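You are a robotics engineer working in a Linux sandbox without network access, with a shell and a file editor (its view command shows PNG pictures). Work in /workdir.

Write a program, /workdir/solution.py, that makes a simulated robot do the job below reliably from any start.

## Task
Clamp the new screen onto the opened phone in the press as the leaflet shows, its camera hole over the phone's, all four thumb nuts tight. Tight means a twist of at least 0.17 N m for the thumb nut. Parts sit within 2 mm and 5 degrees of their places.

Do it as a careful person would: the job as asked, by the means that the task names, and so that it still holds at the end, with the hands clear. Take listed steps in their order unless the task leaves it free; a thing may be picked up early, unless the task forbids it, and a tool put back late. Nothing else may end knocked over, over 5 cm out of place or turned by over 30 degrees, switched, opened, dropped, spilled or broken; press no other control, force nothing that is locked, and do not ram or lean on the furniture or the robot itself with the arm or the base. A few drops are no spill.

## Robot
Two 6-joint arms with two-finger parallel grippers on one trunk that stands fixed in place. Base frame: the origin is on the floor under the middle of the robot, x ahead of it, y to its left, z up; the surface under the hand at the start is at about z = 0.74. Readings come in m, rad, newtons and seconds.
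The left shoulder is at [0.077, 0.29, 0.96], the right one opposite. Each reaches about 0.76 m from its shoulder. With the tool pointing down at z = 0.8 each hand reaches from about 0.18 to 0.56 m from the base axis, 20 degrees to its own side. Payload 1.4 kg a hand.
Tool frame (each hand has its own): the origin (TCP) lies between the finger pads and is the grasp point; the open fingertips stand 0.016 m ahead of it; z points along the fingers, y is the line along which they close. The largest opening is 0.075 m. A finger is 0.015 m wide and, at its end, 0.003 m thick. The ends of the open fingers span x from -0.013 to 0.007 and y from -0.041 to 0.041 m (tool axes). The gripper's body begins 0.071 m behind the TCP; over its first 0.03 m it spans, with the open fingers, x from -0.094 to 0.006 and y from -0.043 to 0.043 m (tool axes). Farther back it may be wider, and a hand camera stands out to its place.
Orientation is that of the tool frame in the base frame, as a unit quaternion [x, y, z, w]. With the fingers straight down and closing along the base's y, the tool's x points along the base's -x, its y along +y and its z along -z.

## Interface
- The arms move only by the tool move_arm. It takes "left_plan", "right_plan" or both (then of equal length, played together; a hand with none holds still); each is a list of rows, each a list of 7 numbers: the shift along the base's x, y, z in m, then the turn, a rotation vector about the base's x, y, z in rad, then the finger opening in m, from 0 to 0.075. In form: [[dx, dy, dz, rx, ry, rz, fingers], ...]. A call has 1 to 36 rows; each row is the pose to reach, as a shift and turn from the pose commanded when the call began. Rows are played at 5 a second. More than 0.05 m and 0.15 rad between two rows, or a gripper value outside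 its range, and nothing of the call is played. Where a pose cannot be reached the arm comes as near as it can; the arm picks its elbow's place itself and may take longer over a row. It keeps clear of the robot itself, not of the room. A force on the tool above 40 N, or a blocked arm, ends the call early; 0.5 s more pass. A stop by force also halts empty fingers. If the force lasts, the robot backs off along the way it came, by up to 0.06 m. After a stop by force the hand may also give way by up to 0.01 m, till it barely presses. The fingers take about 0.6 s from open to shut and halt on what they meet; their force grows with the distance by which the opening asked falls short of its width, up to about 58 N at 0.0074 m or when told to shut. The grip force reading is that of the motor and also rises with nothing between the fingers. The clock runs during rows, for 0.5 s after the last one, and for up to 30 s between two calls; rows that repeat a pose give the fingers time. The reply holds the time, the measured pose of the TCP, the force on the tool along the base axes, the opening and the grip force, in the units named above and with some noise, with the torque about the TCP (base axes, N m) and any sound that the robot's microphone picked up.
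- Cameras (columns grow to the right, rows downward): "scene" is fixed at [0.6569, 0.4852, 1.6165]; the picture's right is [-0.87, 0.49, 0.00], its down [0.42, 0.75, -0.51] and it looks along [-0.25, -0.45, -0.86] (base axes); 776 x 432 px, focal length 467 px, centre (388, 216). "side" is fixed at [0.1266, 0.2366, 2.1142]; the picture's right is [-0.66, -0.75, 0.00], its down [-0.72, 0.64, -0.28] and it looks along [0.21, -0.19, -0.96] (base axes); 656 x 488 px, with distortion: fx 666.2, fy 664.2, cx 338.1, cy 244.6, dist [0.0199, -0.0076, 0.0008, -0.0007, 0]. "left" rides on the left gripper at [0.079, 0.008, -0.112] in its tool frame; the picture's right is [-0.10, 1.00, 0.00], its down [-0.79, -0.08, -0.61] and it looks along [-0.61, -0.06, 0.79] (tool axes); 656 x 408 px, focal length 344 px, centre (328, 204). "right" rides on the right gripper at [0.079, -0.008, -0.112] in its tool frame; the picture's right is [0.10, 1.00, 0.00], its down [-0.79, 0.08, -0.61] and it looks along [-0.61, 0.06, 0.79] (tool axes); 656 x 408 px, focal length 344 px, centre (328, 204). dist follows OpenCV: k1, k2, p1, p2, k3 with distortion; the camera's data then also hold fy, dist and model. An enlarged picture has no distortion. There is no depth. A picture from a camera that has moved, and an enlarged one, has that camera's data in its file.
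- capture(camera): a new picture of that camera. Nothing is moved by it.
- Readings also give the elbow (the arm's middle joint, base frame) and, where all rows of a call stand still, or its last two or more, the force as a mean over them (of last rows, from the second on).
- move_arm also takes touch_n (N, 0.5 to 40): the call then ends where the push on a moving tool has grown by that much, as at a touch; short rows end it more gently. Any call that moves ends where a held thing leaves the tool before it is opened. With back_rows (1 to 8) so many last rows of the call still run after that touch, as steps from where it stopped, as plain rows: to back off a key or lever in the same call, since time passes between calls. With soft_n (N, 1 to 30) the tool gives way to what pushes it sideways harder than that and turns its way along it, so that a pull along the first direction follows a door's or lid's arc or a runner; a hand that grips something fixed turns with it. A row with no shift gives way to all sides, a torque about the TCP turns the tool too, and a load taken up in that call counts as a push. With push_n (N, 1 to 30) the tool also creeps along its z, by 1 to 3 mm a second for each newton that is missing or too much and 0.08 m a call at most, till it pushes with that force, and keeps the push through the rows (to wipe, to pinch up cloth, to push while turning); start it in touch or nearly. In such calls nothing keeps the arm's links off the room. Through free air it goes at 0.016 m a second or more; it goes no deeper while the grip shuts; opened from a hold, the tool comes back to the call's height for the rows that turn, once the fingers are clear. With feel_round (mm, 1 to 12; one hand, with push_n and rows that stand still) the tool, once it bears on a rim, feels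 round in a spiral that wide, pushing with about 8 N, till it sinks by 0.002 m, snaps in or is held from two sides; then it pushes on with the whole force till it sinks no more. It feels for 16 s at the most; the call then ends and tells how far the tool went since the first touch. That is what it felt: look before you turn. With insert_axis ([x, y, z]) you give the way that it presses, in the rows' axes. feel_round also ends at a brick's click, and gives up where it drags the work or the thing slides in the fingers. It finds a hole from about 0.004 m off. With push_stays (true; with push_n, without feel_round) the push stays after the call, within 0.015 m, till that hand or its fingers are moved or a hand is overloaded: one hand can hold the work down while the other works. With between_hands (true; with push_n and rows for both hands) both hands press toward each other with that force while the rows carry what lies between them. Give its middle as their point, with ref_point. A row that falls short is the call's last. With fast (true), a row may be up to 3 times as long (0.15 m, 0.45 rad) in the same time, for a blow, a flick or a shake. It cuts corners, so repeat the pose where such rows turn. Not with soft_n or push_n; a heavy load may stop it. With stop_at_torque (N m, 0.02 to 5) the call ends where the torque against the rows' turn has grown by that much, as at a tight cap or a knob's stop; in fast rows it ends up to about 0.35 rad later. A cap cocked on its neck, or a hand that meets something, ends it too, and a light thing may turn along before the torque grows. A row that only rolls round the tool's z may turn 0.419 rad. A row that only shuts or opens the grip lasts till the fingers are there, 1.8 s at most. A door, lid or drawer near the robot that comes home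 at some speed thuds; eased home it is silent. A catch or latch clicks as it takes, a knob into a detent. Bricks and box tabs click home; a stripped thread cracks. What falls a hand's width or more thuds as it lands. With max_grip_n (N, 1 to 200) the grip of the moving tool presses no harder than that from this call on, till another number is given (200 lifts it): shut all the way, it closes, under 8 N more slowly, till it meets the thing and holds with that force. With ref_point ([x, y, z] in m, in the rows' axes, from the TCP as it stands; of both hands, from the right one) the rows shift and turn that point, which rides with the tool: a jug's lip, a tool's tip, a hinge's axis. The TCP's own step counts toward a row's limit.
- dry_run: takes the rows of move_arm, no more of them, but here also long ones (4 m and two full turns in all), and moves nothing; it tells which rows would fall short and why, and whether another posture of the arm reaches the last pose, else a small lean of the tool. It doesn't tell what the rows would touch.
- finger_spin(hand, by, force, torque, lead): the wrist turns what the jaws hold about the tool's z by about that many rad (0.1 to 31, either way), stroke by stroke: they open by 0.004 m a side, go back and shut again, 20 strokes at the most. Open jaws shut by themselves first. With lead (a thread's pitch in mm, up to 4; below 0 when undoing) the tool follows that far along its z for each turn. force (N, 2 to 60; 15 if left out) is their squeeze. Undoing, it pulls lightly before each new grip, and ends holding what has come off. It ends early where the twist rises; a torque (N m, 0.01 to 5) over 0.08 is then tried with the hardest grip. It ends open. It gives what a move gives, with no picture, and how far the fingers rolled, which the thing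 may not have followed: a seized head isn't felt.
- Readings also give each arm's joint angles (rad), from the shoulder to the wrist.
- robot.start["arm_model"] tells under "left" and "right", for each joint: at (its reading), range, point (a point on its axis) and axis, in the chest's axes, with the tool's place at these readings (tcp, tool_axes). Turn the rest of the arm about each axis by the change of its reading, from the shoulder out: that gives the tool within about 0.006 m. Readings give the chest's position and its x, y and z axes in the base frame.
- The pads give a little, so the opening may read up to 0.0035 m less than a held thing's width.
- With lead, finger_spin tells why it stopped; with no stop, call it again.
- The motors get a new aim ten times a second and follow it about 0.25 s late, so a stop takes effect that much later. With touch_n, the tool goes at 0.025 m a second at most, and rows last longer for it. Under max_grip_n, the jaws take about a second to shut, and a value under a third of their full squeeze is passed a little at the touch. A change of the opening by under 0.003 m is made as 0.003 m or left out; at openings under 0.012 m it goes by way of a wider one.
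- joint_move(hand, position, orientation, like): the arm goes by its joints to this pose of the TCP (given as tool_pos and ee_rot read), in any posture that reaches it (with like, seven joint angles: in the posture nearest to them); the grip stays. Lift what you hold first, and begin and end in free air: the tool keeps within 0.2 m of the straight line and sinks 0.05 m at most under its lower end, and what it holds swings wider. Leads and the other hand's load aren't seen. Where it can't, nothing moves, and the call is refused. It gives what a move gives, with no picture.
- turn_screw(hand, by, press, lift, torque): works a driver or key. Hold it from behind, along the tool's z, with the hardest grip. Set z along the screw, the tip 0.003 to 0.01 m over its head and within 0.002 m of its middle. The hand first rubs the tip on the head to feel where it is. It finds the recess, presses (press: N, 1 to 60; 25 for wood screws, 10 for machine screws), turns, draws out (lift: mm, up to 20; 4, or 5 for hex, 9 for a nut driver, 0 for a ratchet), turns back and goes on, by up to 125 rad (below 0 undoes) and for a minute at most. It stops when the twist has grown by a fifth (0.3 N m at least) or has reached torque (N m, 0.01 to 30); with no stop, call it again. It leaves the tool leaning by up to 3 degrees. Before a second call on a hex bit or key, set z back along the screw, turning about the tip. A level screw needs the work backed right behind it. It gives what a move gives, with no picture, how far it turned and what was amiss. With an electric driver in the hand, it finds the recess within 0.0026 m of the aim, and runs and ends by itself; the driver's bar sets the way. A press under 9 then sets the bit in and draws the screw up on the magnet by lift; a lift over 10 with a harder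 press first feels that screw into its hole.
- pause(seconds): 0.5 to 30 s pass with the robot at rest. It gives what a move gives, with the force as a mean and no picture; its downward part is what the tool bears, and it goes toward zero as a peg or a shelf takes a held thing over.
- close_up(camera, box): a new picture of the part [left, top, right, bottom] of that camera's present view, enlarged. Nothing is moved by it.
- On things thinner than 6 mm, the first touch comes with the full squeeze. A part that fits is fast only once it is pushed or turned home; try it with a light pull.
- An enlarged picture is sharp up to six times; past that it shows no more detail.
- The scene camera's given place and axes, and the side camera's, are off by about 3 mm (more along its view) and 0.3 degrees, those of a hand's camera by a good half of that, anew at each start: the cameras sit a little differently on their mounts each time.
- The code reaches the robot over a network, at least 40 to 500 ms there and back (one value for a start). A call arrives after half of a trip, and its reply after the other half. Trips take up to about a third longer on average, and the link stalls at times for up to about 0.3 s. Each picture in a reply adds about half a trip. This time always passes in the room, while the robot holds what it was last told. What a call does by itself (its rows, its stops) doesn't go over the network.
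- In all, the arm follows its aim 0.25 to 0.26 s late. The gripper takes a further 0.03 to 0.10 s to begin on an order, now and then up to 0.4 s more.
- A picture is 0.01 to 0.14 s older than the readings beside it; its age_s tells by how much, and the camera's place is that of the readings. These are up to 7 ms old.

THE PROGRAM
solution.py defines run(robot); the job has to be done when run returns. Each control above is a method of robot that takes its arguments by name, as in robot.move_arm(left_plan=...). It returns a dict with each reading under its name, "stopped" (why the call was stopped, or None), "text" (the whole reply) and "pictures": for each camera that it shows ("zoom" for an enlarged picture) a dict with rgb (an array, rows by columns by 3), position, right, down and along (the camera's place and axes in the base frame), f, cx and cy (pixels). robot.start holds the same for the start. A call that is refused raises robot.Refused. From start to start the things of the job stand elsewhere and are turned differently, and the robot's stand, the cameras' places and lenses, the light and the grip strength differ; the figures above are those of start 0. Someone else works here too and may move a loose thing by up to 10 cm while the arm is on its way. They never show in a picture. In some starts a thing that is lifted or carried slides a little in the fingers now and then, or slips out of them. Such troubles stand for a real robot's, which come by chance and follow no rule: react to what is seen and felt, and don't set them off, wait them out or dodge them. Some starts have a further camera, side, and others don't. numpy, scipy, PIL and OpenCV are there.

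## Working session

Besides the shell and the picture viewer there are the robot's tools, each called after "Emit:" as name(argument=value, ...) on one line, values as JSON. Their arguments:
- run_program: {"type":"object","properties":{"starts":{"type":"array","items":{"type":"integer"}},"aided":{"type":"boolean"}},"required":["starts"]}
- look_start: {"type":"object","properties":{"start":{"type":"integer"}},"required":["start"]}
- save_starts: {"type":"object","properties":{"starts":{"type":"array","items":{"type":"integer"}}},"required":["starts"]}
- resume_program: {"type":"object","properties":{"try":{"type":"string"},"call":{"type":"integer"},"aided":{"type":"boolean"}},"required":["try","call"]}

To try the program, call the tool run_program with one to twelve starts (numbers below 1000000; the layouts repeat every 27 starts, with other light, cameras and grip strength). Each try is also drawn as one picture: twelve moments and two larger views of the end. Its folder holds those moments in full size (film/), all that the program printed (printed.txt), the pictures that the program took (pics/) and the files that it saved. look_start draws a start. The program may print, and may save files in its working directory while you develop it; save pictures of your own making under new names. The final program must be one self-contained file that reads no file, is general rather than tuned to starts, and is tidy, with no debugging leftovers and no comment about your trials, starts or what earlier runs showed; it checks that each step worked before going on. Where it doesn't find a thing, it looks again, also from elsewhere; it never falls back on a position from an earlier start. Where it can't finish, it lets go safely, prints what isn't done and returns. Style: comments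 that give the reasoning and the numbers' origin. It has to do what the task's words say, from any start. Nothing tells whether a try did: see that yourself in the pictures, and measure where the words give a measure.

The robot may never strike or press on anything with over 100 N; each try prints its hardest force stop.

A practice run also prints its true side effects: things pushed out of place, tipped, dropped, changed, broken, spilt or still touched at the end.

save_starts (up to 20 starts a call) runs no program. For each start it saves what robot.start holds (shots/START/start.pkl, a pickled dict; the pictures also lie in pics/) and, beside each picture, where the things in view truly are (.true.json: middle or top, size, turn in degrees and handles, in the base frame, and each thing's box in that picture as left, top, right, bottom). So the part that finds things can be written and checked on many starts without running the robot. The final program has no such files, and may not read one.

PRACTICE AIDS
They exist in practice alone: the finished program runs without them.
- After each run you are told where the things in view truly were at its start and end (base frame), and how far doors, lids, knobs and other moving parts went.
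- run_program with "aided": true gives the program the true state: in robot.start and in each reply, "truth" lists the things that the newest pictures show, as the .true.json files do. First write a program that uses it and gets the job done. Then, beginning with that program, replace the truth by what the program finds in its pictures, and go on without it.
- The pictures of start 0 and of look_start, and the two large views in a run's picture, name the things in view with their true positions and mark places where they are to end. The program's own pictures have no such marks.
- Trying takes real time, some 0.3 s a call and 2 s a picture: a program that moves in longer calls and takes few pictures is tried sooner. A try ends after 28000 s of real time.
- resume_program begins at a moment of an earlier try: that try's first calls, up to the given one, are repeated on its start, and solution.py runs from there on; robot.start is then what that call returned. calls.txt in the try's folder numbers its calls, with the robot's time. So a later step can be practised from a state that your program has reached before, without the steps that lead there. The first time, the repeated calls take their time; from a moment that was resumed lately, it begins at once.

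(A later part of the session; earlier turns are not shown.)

```bash
cd /workdir; cat src/f_plans.py
```

```text
# -------------------------------------------------------------------------------------------------- planning

def grasp_pose(lean, along, tip):
    """The tool over a part: its fingertips `along` from the middle, their lowest corner `tip` above the underside."""
    return Pose([along - 10 * MM * np.sin(lean), 0, tip + FINGERTIP * np.cos(lean) + HALF_TIP * abs(np.sin(lean))],
                leaning(0, lean))


class Hold:
    """How a kind of part is taken by its sides (sizes in mm, force in N).

    The press is too far off for fingers that point straight down, so they lean, and keep that lean while they
    hold the part.  Each grasp has a cost, since a strong lean gives a poor view and an end gives a poor hold."""

    def __init__(self, kind, width, height, tip, shifts, force):
        self.width, self.height, self.tip, self.shifts, self.force = width * MM, height * MM, tip * MM, shifts, force
        self.skin = skin([solid for solid in MODELS[kind] if solid.hard], 6 * MM)
        self.turns = [flat(0, 0, 0, yaw) for yaw in np.arange(0, 2 * np.pi - 1e-6, PERIOD[kind] or 15 * DEG)]
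        choices = [(flip, lean, along) for flip in ((0, np.pi) if len(self.turns) == 1 else (0,))
                   for lean in range(0, 50, 4) for along in shifts]
        self.grasps = [flat(0, 0, 0, flip) @ grasp_pose(lean * DEG, along * MM, tip * MM) for flip, lean, along in choices]
        self.costs = np.array([(lean / 36) ** 4 + (along / 43) ** 2 for _, lean, along in choices])


LEANS = np.arange(-32, 45, 4) * DEG         # beyond these the gripper's body or its camera would meet the table
SHIFTS = (-36, -24, -12, 0, 12, 24)
HOLDS = {'pad': Hold('pad', 59.6, 8, 0, SHIFTS, 25),
         'phone': Hold('phone', 59, 9, 0, SHIFTS, 30),
         'screen': Hold('screen', 59.9, 3, 0, SHIFTS, 30),
         'plate': Hold('plate', 13.7, 36, 18, (-12, 0), 40),
         'nut': Hold('nut', 23.6, 15, 2.5, (0,), 25)}
ROOMS = {2 * MM: 2.5, 5 * MM: .7, 8 * MM: .2, 12 * MM: 0}      # free space beside the fingers, and its cost
REGRASP = 1.5                                                  # the cost of setting a part down on the way


def gap(points, things, limit=15 * MM):
    """How near the points come to the things, if nearer than `limit`."""
    least = limit
    for thing in things:
        local = thing.pose.inv()(points)
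        local = local[((local > thing.low - limit) & (local < thing.high + limit)).all(1)]
        for solid in thing.solids if len(local) else ():
            near = local[((local > solid.low - least) & (local < solid.high + least)).all(1)]
            if solid.hard and len(near):
                least = min(least, solid.distance(near).min())
    return least


def room_at(tool, hold, others):
    """The free space beside each finger; none if the hand is in the way of something.

    The fingertips are meant to end on what the part lies on, so they are tried a little higher, the more so
    where they close on a slope; and 3 mm farther ahead and back, since the camera judges that direction worst."""
    free, ahead = 0, np.cross(tool.R[:, 1], [0, 0, 3 * MM])
    if tool(BODY_SKIN)[:, 2].min() > TABLE + RIM + 3 * MM:
        for room in ROOMS:
            points = tool.raised(2 * MM + abs(tool.R[2, 1]) * (room + 3 * MM))(hand_skin(hold.width + 2 * room))
            if gap(np.vstack([points + ahead, points - ahead]), [other for other in others if 'tray' not in other.kind], MM) <= 0:
                break
            free = room
    return free


class Stop:
    """The best way for an arm to take or leave a part at `pose` with a grasp, among the part's alike `turns`."""

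    def __init__(self, arm, hold, grasp, pose, others, turns=None):
        self.cost = np.inf
        options = [(max(arm.strain(arm.reading_for((pose @ alike @ grasp).raised(lift))) for lift in (0, .03)), alike)
                   for alike in turns or hold.turns]
        for strain, alike in sorted(options, key=lambda option: option[0]):
            if strain < self.cost:
                room = room_at(pose @ alike @ grasp, hold, others)
                if room and strain + ROOMS[room] < self.cost:
                    self.cost, self.pose = strain + ROOMS[room], pose @ alike
                    self.opening = hold.width + room        # half of the room inside the fingers, half outside


def mat_spots(bench, period):
    """Poses on the free mat, which lies 0.13 to 0.38 m before the bed, turned by up to `period`."""
    return [flat(bench.bed.pose.p[0] - back, y, TABLE, yaw) for back in (.20, .24, .28)
            for y in np.arange(-.30, .31, .06) for yaw in np.arange(0, period or 1e-6, 20 * DEG)]


def plan_relief(bench, arm, kind, grasp, attitude=Pose()):
    """The best Stop on the mat for a part that an arm holds with a grasp and is to leave in an attitude."""
    hold, others = HOLDS[kind], bench.resting()
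    attitude = attitude.raised(-attitude(hold.skin)[:, 2].min())
    poses = [spot @ flat(0, 0, 0, yaw) @ attitude for spot in mat_spots(bench, 0) for yaw in np.arange(0, 360, 20) * DEG]
    tools = [pose @ grasp for pose in poses]
    costs = np.array([arm.strain(tool) + np.linalg.norm(tool.p - arm.pose.p) for tool in tools])
    if attitude.tilt > 45 * DEG:            # it will have to be turned further from there, which takes a strong lean
        costs += np.max([[arm.strain(Pose(tool.p, leaning(tool.heading, lean))) for tool in tools] for lean in LEANS[[0, -1]]], 0)
    for k in np.argsort(costs):
        if costs[k] < np.inf and gap(poses[k](hold.skin), others, .03) > .025:
            stop = Stop(arm, hold, grasp, poses[k], others, [Pose()])
            if stop.cost < np.inf:
                return stop
    raise Trouble(f'there is no room to put the {kind} down')


def askew_grasps(thing):
    """Grasps for a part that leans or has tumbled, each with its cost.

    The fingers close across it as usual, but slope a fifth less than it does.  That takes the upper finger
    well past the edge even if the ground stops the lower one."""
    hold, gripped = HOLDS[thing.kind], thing.solids[0]
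    for yaw in np.arange(0, 360, 15 if thing.kind == 'nut' else 180) * DEG:
        pose = thing.pose @ flat(0, 0, 0, yaw)
        slope = np.arcsin(pose.R[2, 1])
        axes = turn([0, 0, pose.heading]) @ turn([.8 * slope, 0, 0])
        depth = min(gripped.high[2] - gripped.centre[2], 5 * MM) + .1 * abs(slope) * hold.width
        for along in hold.shifts if thing.kind != 'nut' or abs(slope) < 8 * DEG else ():
            frame = Pose(pose([along * MM, 0, gripped.centre[2]]) - depth * axes[:, 2], axes)
            for lean in LEANS:
                yield thing.pose.inv() @ frame @ grasp_pose(lean, 0, 0), (along / 43) ** 2 + (lean - .2) ** 2


def plan_righting(bench, thing):
    """The arm, grasp and two Stops that lay a part that is askew on the mat, as nearly upright as one move can.

    It turns by the difference between two leans, 76 degrees at the most, and settles the last 15 by itself.
    So a nut that is upside down is first laid on its side."""
    hold, others = HOLDS[thing.kind], [other for other in bench.things if other is not thing]
    rests = {0: 0, 90 * DEG: 5, 180 * DEG: 10} if thing.kind == 'nut' else {0: 0}       # tilts at rest, and their costs
    ways = []
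    for grasp, cost in askew_grasps(thing):
        attitudes = [Pose(R=leaning(0, lean) @ grasp.R.T) for lean in LEANS]
        ends = [(worse + 4 * abs(attitude.tilt - tilt), attitude) for attitude in attitudes
                for tilt, worse in rests.items() if abs(attitude.tilt - tilt) < 20 * DEG]
        for arm in bench.arms if ends else ():
            start = Stop(arm, hold, grasp, thing.pose, others, [Pose()])
            end_cost, attitude = min(ends, key=lambda end: end[0])
            ways.append((cost + start.cost + end_cost, arm, grasp, start, attitude))
    if all(way[0] == np.inf for way in ways):
        raise Trouble(f'no hand gets at the fallen {thing.kind}')
    _, arm, grasp, start, attitude = min(ways, key=lambda way: way[0])
    return arm, grasp, start, plan_relief(bench, arm, thing.kind, grasp, attitude)


def plan(bench, thing, goal, aside=False):
    """The first move of the cheapest way to bring a thing to `goal`: the arm, the grasp, and its two Stops.

    Where no arm can do it in one move, or the thing has to go `aside` first, the way leads over the mat."""
    hold, others = HOLDS[thing.kind], [other for other in bench.things if other is not thing]
    ways = [(arm, grasp) for arm in bench.arms for grasp in hold.grasps]
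    starts = [Stop(arm, hold, grasp, thing.pose, others) for arm, grasp in ways]
    ends = [Stop(arm, hold, grasp, goal, others) for arm, grasp in ways]
    own = np.tile(hold.costs, 2)
    start, end = (np.array([stop.cost for stop in stops]) for stops in (starts, ends))
    spots = mat_spots(bench, PERIOD[thing.kind])
    lying = [[spot @ alike for alike in hold.turns] for spot in spots]
    p, R = np.array([[pose.p for pose in row] for row in lying]), np.array([[pose.R for pose in row] for row in lying])
    strains = np.array([arm.strain(Pose(p + R @ grasp.p, R @ grasp.R)).min(1) for arm, grasp in ways])
    strains[strains > 1] = np.inf           # there the readings' error is not yet known
    detour = np.array([np.linalg.norm(spot.p - thing.pose.p) + np.linalg.norm(spot.p - goal.p) for spot in spots])
    while True:
        # What it costs to finish from each spot: first in one move, then in one or two.
        rest = (strains + (own + end)[:, None]).min(0) + REGRASP + detour
        rest = np.minimum(rest, (strains + (own + (strains + rest).min(1))[:, None]).min(0) + REGRASP + detour)
        totals = np.c_[strains + rest, end + (np.inf if aside else 0)] + (own + start)[:, None]
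        way, spot = np.unravel_index(totals.argmin(), totals.shape)
        if totals[way, spot] == np.inf:
            raise Trouble(f'no arm can bring the {thing.kind} to its place')
        arm, grasp = ways[way]
        if spot == len(spots):
            return arm, grasp, starts[way], ends[way], True
        stop = Stop(arm, hold, grasp, spots[spot], others)
        if stop.cost < np.inf and gap(stop.pose(hold.skin), others, .03) > .025:
            return arm, grasp, starts[way], stop, False
        strains[:, spot] = np.inf


STROKE_OPENING = 37 * MM                    # between two strokes the fingers clear a nut by 6.5 mm a side
HEADINGS = np.arange(176, -177, -8) * DEG   # clockwise, as seen from above


def plan_strokes(bench, nut, longest):
    """The arm, grasp and first and last heading for a stroke that turns a nut on its stud, up to `longest` degrees."""
    others, points, strokes = [other for other in bench.things if other is not nut], hand_skin(STROKE_OPENING), []
    for arm in bench.arms:
        for lean in range(0, 50, 4):
            grasp, run = grasp_pose(lean * DEG, 0, 3.5 * MM), []
            for heading in HEADINGS:
                tool = flat(*nut.seat.p[:2], TABLE + NUT_DOWN, heading) @ grasp
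                strain = max(arm.strain(arm.reading_for(tool.raised(lift))) for lift in (0, .03))
                if strain < 1.5 and gap(tool(points), others, 3 * MM) > 2.5 * MM:
                    run = run[-(longest // 8):] + [(heading, strain)]
                    headings, strains = np.array(run).T
                    strokes.append((len(run) - 2 * (lean / 36) ** 4 - strains.max(), arm, grasp, headings[0], heading))
                else:
                    run = []
    if not any(first - last > 20 * DEG for *_, first, last in strokes):
        raise Trouble('no arm can turn a nut')
    return max(strokes, key=lambda stroke: stroke[0])[1:]
```

```bash
cd /workdir; cat src/g_job.py
```

```text
# -------------------------------------------------------------------------------------------------- handling

NO_PUSH = np.zeros(3)


class Handler(Bench):
    """Takes parts and puts them down."""

    def __init__(self, robot):
        super().__init__(robot)
        self.handled = None                 # the thing that is being worked on

    def travel(self, arm, goal):
        """Goes up, across and down to `goal`, no higher than needed: a part that slips out should not fall far."""
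        points, start, things = hand_skin(arm.opening), arm.pose, self.resting()
        if arm.load:
            points = np.vstack([points, arm.grip(HOLDS[arm.load.kind].skin)])
        for z in TABLE + np.arange(.02, .2, .012):
            up, over = (pose.raised(max(z - pose.p[2], 0)) for pose in (start, goal))
            if all(pose(points)[:, 2].min() > TABLE + 15 * MM and gap(pose(points), things) > 14 * MM
                   for pose in [up] + arm.line(up, over, .015)):
                break
        if up.p[2] > start.p[2]:
            arm.move(up, step=.012)
        if np.linalg.norm(goal.p - start.p) > .1:
            arm.latest = np.zeros(6)
        arm.move(over)
        if over.p[2] > goal.p[2]:
            arm.move(goal, step=.012)

    def park(self, arm):
        if np.linalg.norm(arm.pose.p - arm.rest.p) > .05:
            self.travel(arm, arm.rest)

    def take_turn(self, arm):
        for other in self.arms:
            if other is not arm:
                self.park(other)

    def see(self, arm, thing, zoom=True):
        """Looks from the hand, and makes sure that the thing and the held part show about where they are expected."""
        wanted = [thing] + [arm.load] * bool(arm.load)
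        target = thing if thing.kind == 'nut' or not thing.seat else None
        for focus, wide in [(wanted if zoom else (), 1), ((), 2)]:
            shown = self.look(arm, target, focus, wide)
            shown += [self.bed] * any(part.seat for part in shown)
            lost = [part.kind for part in wanted if part not in shown]
            if not lost:
                return
        raise Trouble(f'the {arm.hand} camera does not show the {lost[0]} where it was')

    def vantage(self, tool):
        """Back along the fingers from a tool pose: safe even if the hand is 20 mm off, and with a wide view."""
        pose = tool @ Pose([.015, 0, -.11])
        return pose.raised(max(TABLE + .12 - pose.p[2], 0))

    def pick(self, arm, thing, grasp, stop):
        def above(more):
            """The tool with its fingertips that far over the part, square to the line along which they close."""
            tool = thing.pose @ grasp
            up = np.cross(np.cross(tool.R[:, 1], [0, 0, 1]), tool.R[:, 1])
            return Pose(tool.p + (hold.height - hold.tip + 8 * MM * askew + more) * up / np.linalg.norm(up), tool.R)

        hold, askew = HOLDS[thing.kind], thing.askew
        self.handled, thing.pose = thing, stop.pose
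        self.take_turn(arm)
        arm.opening = min(stop.opening, WIDE_OPEN)
        self.travel(arm, self.vantage(thing.pose @ grasp))
        self.see(arm, thing, zoom=False)
        self.travel(arm, above(.02))
        self.see(arm, thing)
        for _ in range(3):
            arm.move(above(4 * MM), step=.006)
            arm.settle(above(4 * MM), 1.2 * MM, rise=.4)
            self.see(arm, thing)
            off, across = arm.pose.minus(above(4 * MM)), arm.pose.R[:, 1]
            miss = np.linalg.norm([off[:3] @ across, .5 * off[:3] @ np.cross(across, [0, 0, 1]), *.03 * off[3:]])
            if miss < 1.5 * MM:
                break
        log('  over', d6(off))  #dev
        if miss > 4 * MM:
            raise Trouble(f'the {arm.hand} hand does not get over the {thing.kind}')
        tool = thing.pose @ grasp
        if hold.tip and not askew:
            arm.move(tool, step=.004)
            arm.settle(tool, 1.2 * MM, rise=1)
        else:
            trays = self.all('parts tray') + self.all('phone tray')
            if abs(across[2]) > .2:         # the ground stops the lower finger; closer to the part it gets farther
                arm.touch_down(tool)
                arm.set_fingers(hold.width + 2 * MM)
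            elif any(gap(tool.raised(3 * MM)(hand_skin(arm.opening + more * MM)), trays) <= 0 for more in (-6, 0, 6)):
                # A tray's rim is under a finger: the fingers go down to it, then closer to the part, then on.
                lowest = tool(hand_skin(arm.opening))[:, 2].min()
                arm.move(tool.raised(max(TABLE + RIM - 1.5 * MM - lowest, 0)), step=.004, push=NO_PUSH)
                arm.set_fingers(hold.width + 2 * MM)
            arm.touch_down(tool)
        arm.set_fingers(0, hold.force)
        log('  closed', mm([arm.width]), d6(arm.pose.minus(tool)), arm.force)  #dev
        if not -4.5 * MM < arm.width - hold.width < 1.5 * MM:
            raise Trouble(f'the fingers did not close on the {thing.kind}')
        arm.load, arm.grip = thing, arm.pose.inv() @ thing.pose if askew else grasp.inv()
        if thing.kind == 'pad':             # it is squeezed narrower, and would else seem farther from the camera
            thing.solids = pad(arm.width / MM + .5)
        arm.move(arm.pose.raised(.02), step=.005)
        if thing not in self.look(arm, focus=[thing]) and thing not in self.look(arm, wide=2):
            raise Trouble(f'the {thing.kind} does not show in the fingers')
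        log('  grip', d6(arm.grip.inv().minus(grasp)))  #dev

    def release(self, arm, opening):
        thing = arm.load
        thing.pose = arm.pose @ arm.grip
        arm.set_fingers(opening)
        arm.load, thing.solids = None, MODELS[thing.kind]
        arm.move(arm.pose.raised(.025), step=.006)

    def put_down(self, arm, stop):
        thing = arm.load
        self.travel(arm, stop.pose.raised(.02) @ arm.grip.inv())
        self.look(arm)
        arm.touch_down(stop.pose @ arm.grip.inv())
        self.release(arm, stop.opening)
        thing.pose = flat(*thing.pose.p[:2], TABLE, thing.pose.yaw)

    def hover(self, arm, pose, within):
        """Brings the held part to a pose over the press, by sight."""
        for _ in range(3):
            arm.move(pose @ arm.grip.inv(), step=.006)
            arm.settle(pose @ arm.grip.inv(), within)
            self.see(arm, self.bed)
            miss = np.linalg.norm(arm.load.pose.minus(pose) * [1, 1, .7, .03, .06, .06])
            if miss < 1.3 * within:
                break
        log('  hover', d6(arm.load.pose.minus(pose)))  #dev
        if miss > 4 * MM:
            raise Trouble(f'the {arm.hand} arm does not get the {arm.load.kind} over its place')

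    def slide_in(self, arm, goal):
        """Lays a flat part between the guides, which leave it less room than the arm can hit.

        So it goes in with one corner first and is slid against the guides, which then line it up."""
        side, level = arm.side, goal.p[2] - TABLE
        corner = self.bed.pose @ Pose([-63 * MM, side * 30 * MM, level])

        def tilted(ahead, inward, height, pitch, roll):
            shift = np.array([ahead * MM, -side * inward * MM, GUIDE_TOP - level + height * MM])
            return corner @ Pose(shift, turn([-side * roll * DEG, -pitch * DEG, 0])) @ corner.inv() @ goal

        deep, pitch, roll, down = (-2.8, 3, 6, -1.5) if arm.load.kind == 'screen' else (-7, 5, 10, 0)
        self.travel(arm, tilted(9, 5, 32, pitch, roll) @ arm.grip.inv())
        self.see(arm, self.bed)
        self.hover(arm, tilted(9, 5, 4, pitch, roll), 1.3 * MM)
        for way, push in [((3, 5, deep, pitch, roll), (0, 0, 0)),
                          ((0, 5, deep, pitch, roll), (-1.5, 0, down)),
                          ((0, 4, deep, 0, roll), (-1.2, 0, down)),
                          ((0, 0, deep, 0, roll), (-.6, 1.5, down)),
                          ((0, 0, deep, 0, 0), (-.4, 1.2, down))]:
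            arm.move(tilted(*way) @ arm.grip.inv(), step=.005, push=np.array(push) * [1, side, 1])
            self.see(arm, self.bed)
        return goal

    def thread_on(self, arm, goal):
        """Sets the plate or a nut on the studs, and returns where it seems to belong.

        The hand's camera looks nearly level, and may misjudge the studs' distance by 4 mm.  So the part is rubbed
        lightly to and fro on their tops, along the line of sight, till it sinks."""
        part = arm.load
        top = goal.raised(TABLE + STUD_TOP - goal.p[2] - (4 * MM if part.kind == 'plate' else 0))
        self.travel(arm, top.raised(.02) @ arm.grip.inv())
        self.see(arm, self.bed)
        sight = (top.p - (arm.pose @ arm.lens).p) * [1, 1, 0]
        for rub in [(0, 2, 4), (-4, -2, 0, 2), (4, 2, 0, -2, -4)]:
            poses = [Pose(top.p + along * MM * sight / np.linalg.norm(sight), top.R) for along in rub]
            self.hover(arm, poses[0].raised(3 * MM), .8 * MM)
            for pose in poses:
                arm.move(pose.raised(-1.5 * MM) @ arm.grip.inv(), step=.0015, push=np.array([0, 0, -.7]))
                log('  rub', d6((arm.pose @ arm.grip).minus(top)), arm.force)  #dev
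                if (arm.pose @ arm.grip).p[2] < top.p[2] - 2.7 * MM:
                    return Pose([*(arm.pose @ arm.grip).p[:2], goal.p[2]], goal.R)
            arm.move(arm.pose.raised(6 * MM), step=.003)
        return goal

    def insert(self, arm, stop):
        """Puts the held part into the press, and lets go only when it is seen to be down all round."""
        thing = arm.load
        # How far off and how high (mm) the camera may make it seem; stuck on a stud's step the plate is 5 mm high.
        play, height = {'nut': (6.5, 1.5), 'plate': (3.5, 3.5)}.get(thing.kind, (3, 1.6))
        for _ in range(3):
            if thing.kind in ('nut', 'plate'):
                tool = self.thread_on(arm, stop.pose) @ arm.grip.inv()
            else:
                tool = self.slide_in(arm, stop.pose) @ arm.grip.inv()
            if not arm.touch_down(tool) or thing.kind == 'plate':
                arm.jiggle(tool)
                arm.touch_down(tool)
            self.see(arm, self.bed)
            miss = thing.pose.p - stop.pose.p
            corners = thing.pose(np.array(CORNERS) @ np.diag(thing.high)[:2])[:, 2] - stop.pose.p[2]
            log('  end', d6(thing.pose.minus(stop.pose)), mm(corners), arm.force, tr(thing.kind)[:1] if thing.kind != 'nut' else '')  #dev
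            if np.linalg.norm(miss[:2]) < play * MM and (miss[2] if thing.kind in ('nut', 'plate') else corners.max()) < height * MM:
                break
        else:
            raise Trouble(f'the {thing.kind} does not go down in the press')
        self.release(arm, stop.opening)
        thing.pose = thing.seat = stop.pose
        self.see(arm, thing)
        log('  placed', d6(thing.pose.minus(stop.pose)))  #dev

    def bring(self, thing, goal, aside=False):
        """Brings a part to its place in the press, or for now `aside` to the mat."""
        for _ in range(4):
            arm, grasp, start, end, final = plan(self, thing, goal, aside)
            log('plan', thing.kind, describe((arm, grasp, start, end, final)))  #dev
            self.pick(arm, thing, grasp, start)
            if final:
                return self.insert(arm, end)
            self.put_down(arm, end)
            if aside:
                return
        raise Trouble(f'no way to the press was found for the {thing.kind}')

    def let_go(self, arm):
        """After a mishap: frees the hand without dropping anything."""
        arm.wait()
        if arm.load and abs(arm.width - HOLDS[arm.load.kind].width) < 6 * MM:
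            self.put_down(arm, plan_relief(self, arm, arm.load.kind, arm.grip.inv(), Pose(R=arm.load.pose.R) if arm.load.askew else Pose()))
        elif arm.opening == 0 and arm.width > 3 * MM:
            arm.set_fingers(arm.width + 12 * MM)
        arm.load = None
        if arm.pose.p[2] < TABLE + .09:
            arm.move(arm.pose.raised(.04), step=.008)


class Spanner:
    """A hand that turns a nut on its stud stroke by stroke.  It leans, so it goes round the nut as on a cone."""

    def __init__(self, handler, nut, longest):
        self.handler, self.nut, handler.handled = handler, nut, nut
        self.arm, self.grasp, self.first, self.last = plan_strokes(handler, nut, longest)
        self.heading, self.strokes = self.first, 0
        log('strokes', self.arm.hand, 'lean %.0f' % (np.arccos(-self.grasp.R[2, 2]) / DEG), dg([self.first, self.last]))  #dev
        handler.take_turn(self.arm)
        self.arm.opening = STROKE_OPENING
        for heading in np.linspace(self.last, self.first, 3):       # the readings' error changes on the way
            handler.travel(self.arm, self.tool(heading).raised(.03))
            self.gauge()
        self.arm.move(self.tool(self.first), step=.006)

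    def tool(self, heading):
        return flat(*self.nut.seat.p, heading) @ self.grasp

    def gauge(self):
        """Looks at the nut's height.  Counting turns is more exact, unless the nut has not followed the fingers."""
        self.handler.see(self.arm, self.nut)
        log('  gauge', mm(self.nut.pose.p - self.nut.seat.p), mm([self.nut.seat.p[2] - TABLE]), nut_yaw(self.nut))  #dev
        if abs(self.nut.pose.p[2] - self.nut.seat.p[2]) > .8 * MM:
            self.nut.seat = flat(*self.nut.seat.p[:2], TABLE + np.clip(self.nut.pose.p[2] - TABLE, NUT_DOWN, NUT_SET_ON))

    def swing(self, end, brisk, **options):
        """Goes round to the heading `end`, by 17 or 4 degrees a row; brisk rows start and end gently."""
        count = int(abs(end - self.heading) / (17 if brisk else 4) / DEG) + 1
        shares = np.linspace(0, 1, count + 1 + brisk)[1:]
        shares -= brisk * np.sin(2 * np.pi * shares) / 12
        whole = self.arm.move(*[self.tool(self.heading + (end - self.heading) * share) for share in shares],
                              step=.15, fast=brisk, **options)
        self.heading = end + wrap((self.arm.pose @ self.grasp.inv()).yaw - end)
        return whole

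    def grip(self, force):
        """Shuts the fingers on the nut.  Counting on the readings alone, they would drift off it in time."""
        arm = self.arm
        for attempt in range(4):
            if attempt or force > 30 or self.strokes % 6 == 0:
                self.gauge()
                arm.settle(self.tool(self.first), 2 * MM, rise=1)
            before = arm.pose  #dev
            arm.set_fingers(0, force)
            if -4.5 * MM < arm.width - HOLDS['nut'].width < 1.5 * MM:
                return
            log('  MISSED', mm([arm.width]), d6(before.minus(self.tool(self.first))), d6(arm.pose.minus(before)))  #dev
            arm.set_fingers(STROKE_OPENING)
        raise Trouble('the fingers do not close on a nut')

    def stroke(self, most, brisk, force, torque):
        """Grips the nut and turns by `most` at the most.  Returns how far, and whether the nut held against it."""
        arm, nut = self.arm, self.nut
        if self.strokes:
            self.swing(self.first, True)
        self.grip(force)
        before = arm.pose.minus(self.tool(self.first))  #dev
        whole = self.swing(max(self.last, self.first - most), brisk, push=NO_PUSH, stop_at_torque=torque)
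        angle, self.strokes = self.first - self.heading, self.strokes + 1
        if not brisk or not whole or self.strokes % 6 == 1: log('  stroke %.0f' % (angle / DEG), whole, d6(before), 'end', d6(arm.pose.minus(self.tool(self.heading))), mm([arm.width]), _robot[0][arm.hand + '_grip_force'], arm.force, arm.torque * 100, nut_yaw(nut))  #dev
        if arm.width < HOLDS['nut'].width - 4.5 * MM:
            raise Trouble('the fingers slipped off a nut')
        nut.seat = nut.seat.raised(max(-PITCH * angle / (2 * np.pi), TABLE + NUT_DOWN - nut.seat.p[2]))
        arm.opening = STROKE_OPENING
        return angle, not whole or arm.torque[2] > .75 * torque       # weak fingers slip before the stop is reached

    def leave(self):
        self.arm.move(self.arm.pose.raised(.025), step=.006)
        self.gauge()
```

```bash
cd /workdir; cat src/h_job.py; cat dev/debug.py dev/full.py dev/build.sh dev/mkdrop.sh dev/drop.py
```

```text
# --------------------------------------------------------------------------------------------------- the job

TRIES = 7                                   # for each step
# One nut alone would only tip the plate, so all four first go down to a third of a turn short of it.
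NUT_NEAR = NUT_DOWN + .25 * MM


class Job(Handler):
    def __init__(self, robot):
        super().__init__(robot)
        self.unsighted = list(self.arms)
        self.unproved = list(range(len(STUDS)))         # the studs whose nuts are not yet known to be tight

    def stud(self, k):
        return self.bed.pose @ Pose([*np.array(STUDS[k]) * MM, NUT_SET_ON])

    def nut_on(self, k):
        return next((nut for nut in self.seated('nut') if np.linalg.norm(nut.seat.p - self.stud(k).p) < .02), None)

    def steps(self):
        """What remains to be done, in the leaflet's order: words, method and argument."""
        nuts = list(enumerate(map(self.nut_on, range(len(STUDS)))))
        return ([(f'sighting in the {arm.hand} hand', self.sight_in, arm) for arm in self.unsighted]
                + [(f'righting the {thing.kind}', self.right, thing) for thing in self.things if thing.askew]
                + [(f'laying in the {kind}', self.stack, kind) for kind in LEVELS if not self.seated(kind)]
                + [(f'setting on nut {k + 1}', self.set_on, k) for k, nut in nuts if not nut]
                + [(f'running down nut {k + 1}', self.run_down, nut) for k, nut in nuts
                   if not nut or nut.seat.p[2] > TABLE + NUT_NEAR + .1 * MM]
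                + [(f'tightening nut {k + 1}', self.tighten, k) for k in self.unproved])

    def clear_hands(self):
        for arm in self.arms:
            self.let_go(arm)
            self.park(arm)

    def take_stock(self):
        """Finds anew all that is not in the press: with the scene camera, and what that misses from the hands."""
        self.clear_hands()
        view, handled, self.handled = self.scene_view(), self.handled, None
        if handled:
            self.upset.add(handled.kind)
        if self.all('bed'):
            self.follow_bed(view)
        former = [thing for thing in self.things if not thing.seat or thing is handled and not self.is_seated(view, thing)]
        self.things = [thing for thing in self.things if thing not in former]
        self.survey(view)
        self.recall([thing for thing in former if thing is not handled])
        for heading in (0, -35 * DEG, 35 * DEG):
            for arm in self.arms:
                if self.missing():
                    log('scout', self.missing())  #dev
                    self.take_turn(arm)
                    self.travel(arm, Pose(arm.base * [1, 1, 0] + [.24, -.1 * arm.side, TABLE + .22], leaning(heading, 0)))
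                    self.look(arm)
                    self.survey(self.hand_view(arm))
                    self.survey(self.scene_view())
        self.recall(former)
        for k in range(len(STUDS) if self.seated('plate') else 0):
            for nut in self.all('nut'):             # lying beside the stud, a nut would be 15 mm off
                if not nut.seat and np.linalg.norm((nut.pose.p - self.stud(k).p)[:2]) < 10 * MM:
                    nut.pose = nut.seat = self.stud(k)
        log('stock', *['%s %s' % (t.kind, pp(t.pose)) for t in self.things if not t.seat and 'tray' not in t.kind])  #dev

    def recall(self, former):
        """What is hidden now is taken to be where it was last seen; the hand looks before it touches it."""
        for thing in former:
            if thing.kind in self.missing() and all(np.linalg.norm(thing.pose.p - other.pose.p) > .02
                                                    for other in self.all(thing.kind)):
                self.things.append(thing)

    def sight_in(self, arm):
        """Learns where the hand's camera sits and how far off the readings are, at a safe height over the bed."""
        self.calibrate(arm)
        self.take_turn(arm)
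        hold, over = HOLDS['pad'], self.bed.pose.raised(.045)
        grasp = min(zip(hold.grasps, hold.costs), key=lambda way: way[1] + arm.strain(over @ way[0]))[0]
        self.travel(arm, self.vantage(over @ grasp))
        self.see(arm, self.bed, zoom=False)
        self.travel(arm, over.raised(.03) @ grasp)
        self.see(arm, self.bed)
        self.unsighted.remove(arm)

    def right(self, thing):
        arm, grasp, start, end = plan_righting(self, thing)
        log('right', thing.kind, pp(thing.pose), arm.hand, 'tool', pp(thing.pose @ grasp), 'c %.1f o%.0f' % (start.cost, start.opening / MM), '->', pp(end.pose), 'tool', pp(end.pose @ grasp), '%.1f' % end.cost)  #dev
        self.pick(arm, thing, grasp, start)
        self.put_down(arm, end)
        self.take_stock()

    def stack(self, kind):
        if kind == 'phone':
            # The screen starts on the phone or beside it.  From the mat it can be taken with the fingertips flush.
            screen = self.loose('screen')
            if gap(screen.pose(HOLDS['screen'].skin), self.all('phone tray') + self.all('phone')) < 12 * MM:
                self.bring(screen, self.bed.pose.raised(LEVELS['screen']), aside=True)
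                self.take_stock()
        self.bring(self.loose(kind), self.bed.pose.raised(LEVELS[kind]))

    def set_on(self, k):
        self.bring(self.loose('nut'), self.stud(k))

    def run_down(self, nut):
        """Spins a nut down with a light grip, which slips at 0.13 N m."""
        spanner, total = Spanner(self, nut, 160), 0
        while nut.seat.p[2] > TABLE + NUT_NEAR + .05 * MM:
            if total > 20 * np.pi or spanner.strokes > 100:
                raise Trouble('a nut does not go down its stud')
            total += spanner.stroke(2 * np.pi * (nut.seat.p[2] - TABLE - NUT_NEAR) / PITCH, True, 15, .3)[0]
        spanner.leave()

    def tighten(self, k):
        """Turns a nut till it twice holds against 0.3 N m; of that reading, up to 0.1 N m is the joints' friction."""
        spanner, total, holds = Spanner(self, self.nut_on(k), 72), 0, 0
        while holds < 2:
            if spanner.strokes > 15:
                raise Trouble('a nut does not get tight')
            angle, held = spanner.stroke(np.inf if holds == 0 else 30 * DEG, False, 55, .3)
            total, holds = total + angle, holds + 1 if held else 0
        spanner.leave()
        log('tight', k, 'after %.0f' % (total / DEG), [(t['yaw'], t['foot_top_z'][0]) for t in _truth[0] if 'nut' in t['name']])  #dev
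        self.unproved.remove(k)
        if total > 45 * DEG:                # it has pressed the stack down further, which may have eased the others
            self.unproved = [(k + later) % len(STUDS) for later in range(1, len(STUDS))]

    def work(self):
        tries, muddled = Counter(), True
        while self.steps() and tries[self.steps()[0][0]] < TRIES:
            words = self.steps()[0][0]
            tries[words] += 1
            try:
                if muddled:
                    self.take_stock()
                words, method, argument = self.steps()[0]
                log('STEP', words)  #dev
                method(argument)
                self.handled, muddled = None, False
                dump(self, words.replace(' ', '_'))  #dev
            except (Trouble, self.robot.Refused) as trouble:
                log('TROUBLE')  #dev
                print(f'Trouble in {words}: {trouble}.')
                muddled = True


def run(robot):
    job = Job(robot)
    job.work()
    for _ in range(3):
        try:
            job.clear_hands()
            break
        except (Trouble, robot.Refused) as trouble:
            print(f'Trouble in clearing the hands: {trouble}.')
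    left = [words for words, _, _ in job.steps()]
    print('Not done: ' + ', '.join(left) + '.' if left else 'The screen is clamped on and all four nuts are tight.')

# ======== development hooks ========
import time as _time, os as _os
_T0=_time.time(); _count=[0]; _robot=[None]; _truth=[[]]; _clock=[0]; _pause=[None]
SAVE=True; LOOKLOG=[True]
def log(*a):
    with open('log.txt','a') as f: print('[%4.0f|%3d|%4.0fs]'%(_time.time()-_T0,_count[0],_clock[0]),*a,file=f)
_print=print
def print(*a,**k):
    _print(*a,**k)
    if 'file' not in k: log('PRINT',*a)
class Spy:
    def __init__(s,r): s._r=r; s.start=r.start; s.Refused=r.Refused
    def __getattr__(s,n):
        f=getattr(s._r,n)
        def g(**k):
            _count[0]+=1; rep=f(**k)
            if 'truth' in rep and rep['truth']: _truth[0]=rep['truth']
            _clock[0]=rep.get('time_s',_clock[0]); _robot[0]=rep if n=='move_arm' else _robot[0]
            if n=='pause': _pause[0]={k:v for k,v in rep.items() if k not in('truth','text','pictures')}
            if n=='move_arm':
                extra=[l for l in rep['text'].split('\n') if l.strip() and not l.startswith(('left_','right_','chest','time_s')) and 'joints allow' not in l]
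                if rep['stopped'] or any(w in ' '.join(extra) for w in('sound','reach','short','heard')): log('   reply:',rep['stopped'],extra)
            return rep
        return g
_last=[None]
_fit=fit
def fit(view,bodies,hiding=(),widths=(6,3,1.5),spacing=4.0):
    o=_fit(view,bodies,hiding,widths,spacing)
    if spacing<=4: _last.append(o); del _last[:-3]
    return o
def _save(name,outs):
    if not SAVE: return
    im=outs[0].view.rgb[...,::-1].astype(np.uint8).copy()
    for o in outs:
        gap,like=o.match(2); px=o.view.project(o.points())[0]
        for p,l in zip(px,like): cv2.circle(im,tuple(int(v) for v in np.round(p*16)),14,(0,int(255*min(1,1.5*l)),int(255*max(0,1-1.5*l))),-1,cv2.LINE_AA,4)
    cv2.imwrite('v%03d_%s.jpg'%(_count[0],name),im)
def mm(v): return '('+' '.join('%.1f'%(x*1000) for x in v)+')'
def dg(v): return '('+' '.join('%.1f'%(x/DEG) for x in v)+')'
def d6(v): return mm(v[:3])+dg(v[3:])
def pp(P): return mm(P.p-[0,0,TABLE])+'y%.1f t%.1f'%(P.yaw/DEG,P.tilt/DEG)
_judge=Bench.judge; _J=[]
_identify=Bench.identify; _JJ=[]
def judge(s,view,kind,pose,lie):
    r=_judge(s,view,kind,pose,lie); _JJ.append((r[0],lie[0],_last[-1],r[1].presence,kind)); return r
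def identify(s,view,kind,pose):
    del _JJ[:]; r=_identify(s,view,kind,pose); _J.append(max(_JJ,key=lambda j:j[0])); return r
Bench.judge=judge; Bench.identify=identify
_find=Bench.find
def find(s,view,kind):
    del _J[:]; n=len(s.things); _find(s,view,kind)
    log('find',view.name,kind,' '.join(('%.2f/%.2f%s' if k==kind else '(%.2f/%.2f%s)')%(q,v,p) for v,p,_,q,k in _J),*[pp(t.pose) for t in s.things[n:]])
    if _J and (kind in LEVELS or len(s.things)==n or kind in s.upset): _save('j_'+kind.replace(' ',''),[max(_J,key=lambda j:j[0])[2]])
Bench.find=find
_iss=Bench.is_seated
def is_seated(s,view,thing):
    r=_iss(s,view,thing); log('is_seated',thing.kind,r,'%.2f'%presence(_last[-1],[thing])); _save('seated',[_last[-1]]); return r
Bench.is_seated=is_seated
_cal=Bench.calibrate
def calibrate(s,arm):
    _cal(s,arm); log('calibrate',arm.hand,d6(arm.lens.minus(arm.given_lens))); _save('cal',[_last[-1]])
Bench.calibrate=calibrate
_look=Bench.look
def look(s,arm,target=None,focus=(),wide=1):
    before=arm.pose; g0=arm.grip; t=_time.time(); r0=arm.read
    st=state(s); st['look']=(s.arms.index(arm),target and s.things.index(target),[s.things.index(f) for f in focus],wide)
    r=_look(s,arm,target,focus,wide)
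    st['pause']=_pause[0]; st['truth']=_truth[0]; st['call']=_count[0]
    with open('looks.pkl','ab') as f: _pk.dump(st,f)
    outs=[o for o in _last if o and o.view is _last[-1].view]
    o=_last[-1]; B=o.bodies; sup={b:presence(o,[b]) for b in B}
    ld=[(presence(x,[arm.load]),support(x,[arm.load])) for x in outs if arm.load in x.bodies]
    log('look',arm.hand[0],'W'*(wide>1),'all %.2f/%.2f'%(presence(o,B),support(o,B)),'surp',d6(arm.pose.minus(before)-arm.read.minus(r0)),'err',d6(arm.pose.minus(arm.read)),' '.join('%s%s:%.2f'%('*'*(th is target),getattr(th,'kind','?')[:5],v) for th,v in sup.items() if v>0 or th is target),('LOAD %.2f/%.2f '%ld[-1]+d6(arm.grip.minus(g0)) if arm.load and g0 and ld else ''),'%.1fs'%(_time.time()-t))
    _save('look',outs); return r
Bench.look=look
def tr(name): return [(t['centre'],t['yaw']+90,t['tilt'],t['foot_top_z']) for t in _truth[0] if name in t['name']]

np.set_printoptions(precision=1,suppress=True,linewidth=200)
def describe(r):
    arm,g,a,b,final=r; t=a.pose@g
    lean=np.arccos(-g.R[2,2]); al=(g.p[0]+10*MM*g.R[0,2])*np.sign(-g.R[0,0])
    return '%s lean %2.0f along %3.0f hd %4.0f c %.1f o%2.0f -> (%.2f %.2f %4.0f) c %.1f o%2.0f'%(arm.hand[0],lean/DEG,al/MM,np.arctan2(-t.R[0,1],t.R[1,1])/DEG,a.cost,a.opening/MM,*b.pose.p[:2],b.pose.yaw/DEG,b.cost,b.opening/MM)
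import pickle as _pk
def state(B):
    pr=lambda v:(v.p,v.R) if isinstance(v,Pose) else v
    if not _os.path.exists('state_start.pkl'): _pk.dump({k:v for k,v in B.robot.start.items() if k!='truth'},open('state_start.pkl','wb'))
    return dict(things=[(t.kind,t.pose.p,t.pose.R,t.seat and (t.seat.p,t.seat.R)) for t in B.things],
      arms=[{k:pr(v) for k,v in a.__dict__.items() if k not in('robot','load')} for a in B.arms],call=_count[0],
      loads=[a.load and (B.things.index(a.load),a.load.solids[0].high[1]*2) for a in B.arms],scene=pr(B.scene_camera.pose),
      unsighted=[B.arms.index(a) for a in B.unsighted],unproved=list(B.unproved),upset=set(B.upset))
def dump(B,name): _pk.dump(state(B),open('state_%d.pkl'%_count[0],'wb')); log('DUMP',name)
def rebuild(R,st):
    B=Job(R)
    for k,p,Rm,seat in st['things']:
        t=Thing(k,Pose(p,Rm)); t.seat=seat and Pose(*seat); B.things.append(t)
    for a,d,l in zip(B.arms,st['arms'],st.get('loads',[None,None])):
        a.__dict__.update({k:(Pose(*v) if isinstance(v,tuple) else v) for k,v in d.items()})
        if l:
            a.load=B.things[l[0]]
            if a.load.kind=='pad': a.load.solids=pad(l[1]/MM)
    if 'scene' in st: B.scene_camera.pose=Pose(*st['scene'])
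    B.unsighted=[B.arms[i] for i in st['unsighted']]; B.unproved=st['unproved']; B.upset=set(st.get('upset',()))
    return B
def restore(robot,run,call):
    import glob; run=glob.glob('/workdir/runs/%s'%run)[0]
    st=_pk.load(open(run+'/state_%d.pkl'%call,'rb')); R=Spy(robot); R.start=_pk.load(open(run+'/state_start.pkl','rb')); _count[0]=st['call']
    return rebuild(R,st)
def nut_yaw(nut):
    c=[t for t in _truth[0] if 'nut' in t['name']]
    if not c: return ''
    t=min(c,key=lambda t:np.linalg.norm(np.array(t['centre'][:2])-nut.pose.p[:2])); return 'T %s %s'%(t['yaw'],t['foot_top_z'][0])
_run=run
def run(robot):
    try: _run(Spy(robot))
    except Exception:
        import traceback; log('CRASH',traceback.format_exc()); raise
    log('END cpu %.0f'%_time.process_time())
#!/bin/bash
# build.sh [experiment.py]: with an argument, a development build with hooks
cd /workdir
cat src/[a-z]_*.py | grep -v '#dev$' > dev/clean.py
if [ -z "$1" ]; then cp dev/clean.py solution.py; else cat src/[a-z]_*.py dev/debug.py "$1" > solution.py; fi
python3 -m py_compile solution.py dev/clean.py
#!/bin/bash
# mkdrop.sh "{'nut':8}" "(.1,1)" "('sight','laying','setting')"
cd /workdir; (sed "s/__DROPS__/$1/; s/__RANGE__/$2/; s/__ONLY__/$3/" dev/drop.py; cat dev/full.py) > dev/x2.py; dev/build.sh dev/x2.py
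# lets parts fall on purpose, to practise the recovery
DROPS=Counter(__DROPS__); _drop=[None]; _fell=[None]; _rng=np.random.default_rng()
_travel=Handler.travel
def travel(s,arm,goal):
    if arm.load and DROPS[arm.load.kind]>0 and np.linalg.norm((goal@arm.grip).p[:2]-s.bed.pose.p[:2])<.09 and np.linalg.norm(goal.p-arm.pose.p)>.06:
        DROPS[arm.load.kind]-=1; _drop[0]=(arm.pose.p[:2].copy(),np.linalg.norm((goal.p-arm.pose.p)[:2])*_rng.uniform(*__RANGE__))
    try: _travel(s,arm,goal)
    finally: _drop[0]=None
Handler.travel=travel
_play=Arm.play
def play(s,aims,**o):
    if _drop[0] is None or np.linalg.norm(aims[-1].p[:2]-s.aim.p[:2])<.03: return _play(s,aims,**o)
    steps=[]
    for before,aim in zip([s.aim]+aims,aims):
        ch=aim.minus(before); n=int(max(np.linalg.norm(ch[:3])/.049,np.linalg.norm(ch[3:])/.147))+1
        steps+=[before.moved(ch*(k+1)/n) for k in range(n)]
    k=min([i for i,a in enumerate(steps) if np.linalg.norm(a.p[:2]-s.aim.p[:2])>_drop[0][1]]+[len(steps)-1]); _drop[0]=None
    steps=steps[:k+2]; w=min(s.width+.012,.075)
    s.note(s.robot.move_arm(**{s.hand+'_plan':[[*map(float,a.minus(s.aim)),0. if i<k else w] for i,a in enumerate(steps)]})); s.aim=steps[-1]
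    s.told_opening=w; s.wait(); s.set_fingers(0); _fell[0]=(s.load.kind,(s.pose@s.grip).p,[t['centre'] for t in _truth[0]])
    raise Trouble('dropped on purpose')
Arm.play=play
_sv=Bench.scene_view
def scene_view(s):
    v=_sv(s)
    if _fell[0]:
        kind,p,old=_fell[0]; _fell[0]=None; name={'pad':'press pad','plate':'press plate','phone':'opened phone','screen':'rimmed','nut':'nut'}[kind]
        c=[t for t in _truth[0] if name in t['name'] and all(np.linalg.norm(np.array(t['centre'])-q.pose.p-[0,0,.007])>.015 for q in s.all(kind) if q is not s.handled)]
        log('FELL',kind,'from',mm(p-s.bed.pose.p),'to',[(mm(t['centre']-s.bed.pose.p),t['yaw']+90,'tilt',t['tilt'],t['foot_top_z']) for t in c])
    return v
Bench.scene_view=scene_view
_steps=Job.steps
Job.steps=lambda s:[x for x in _steps(s) if x[0].startswith(__ONLY__)]
TRIES=12
```

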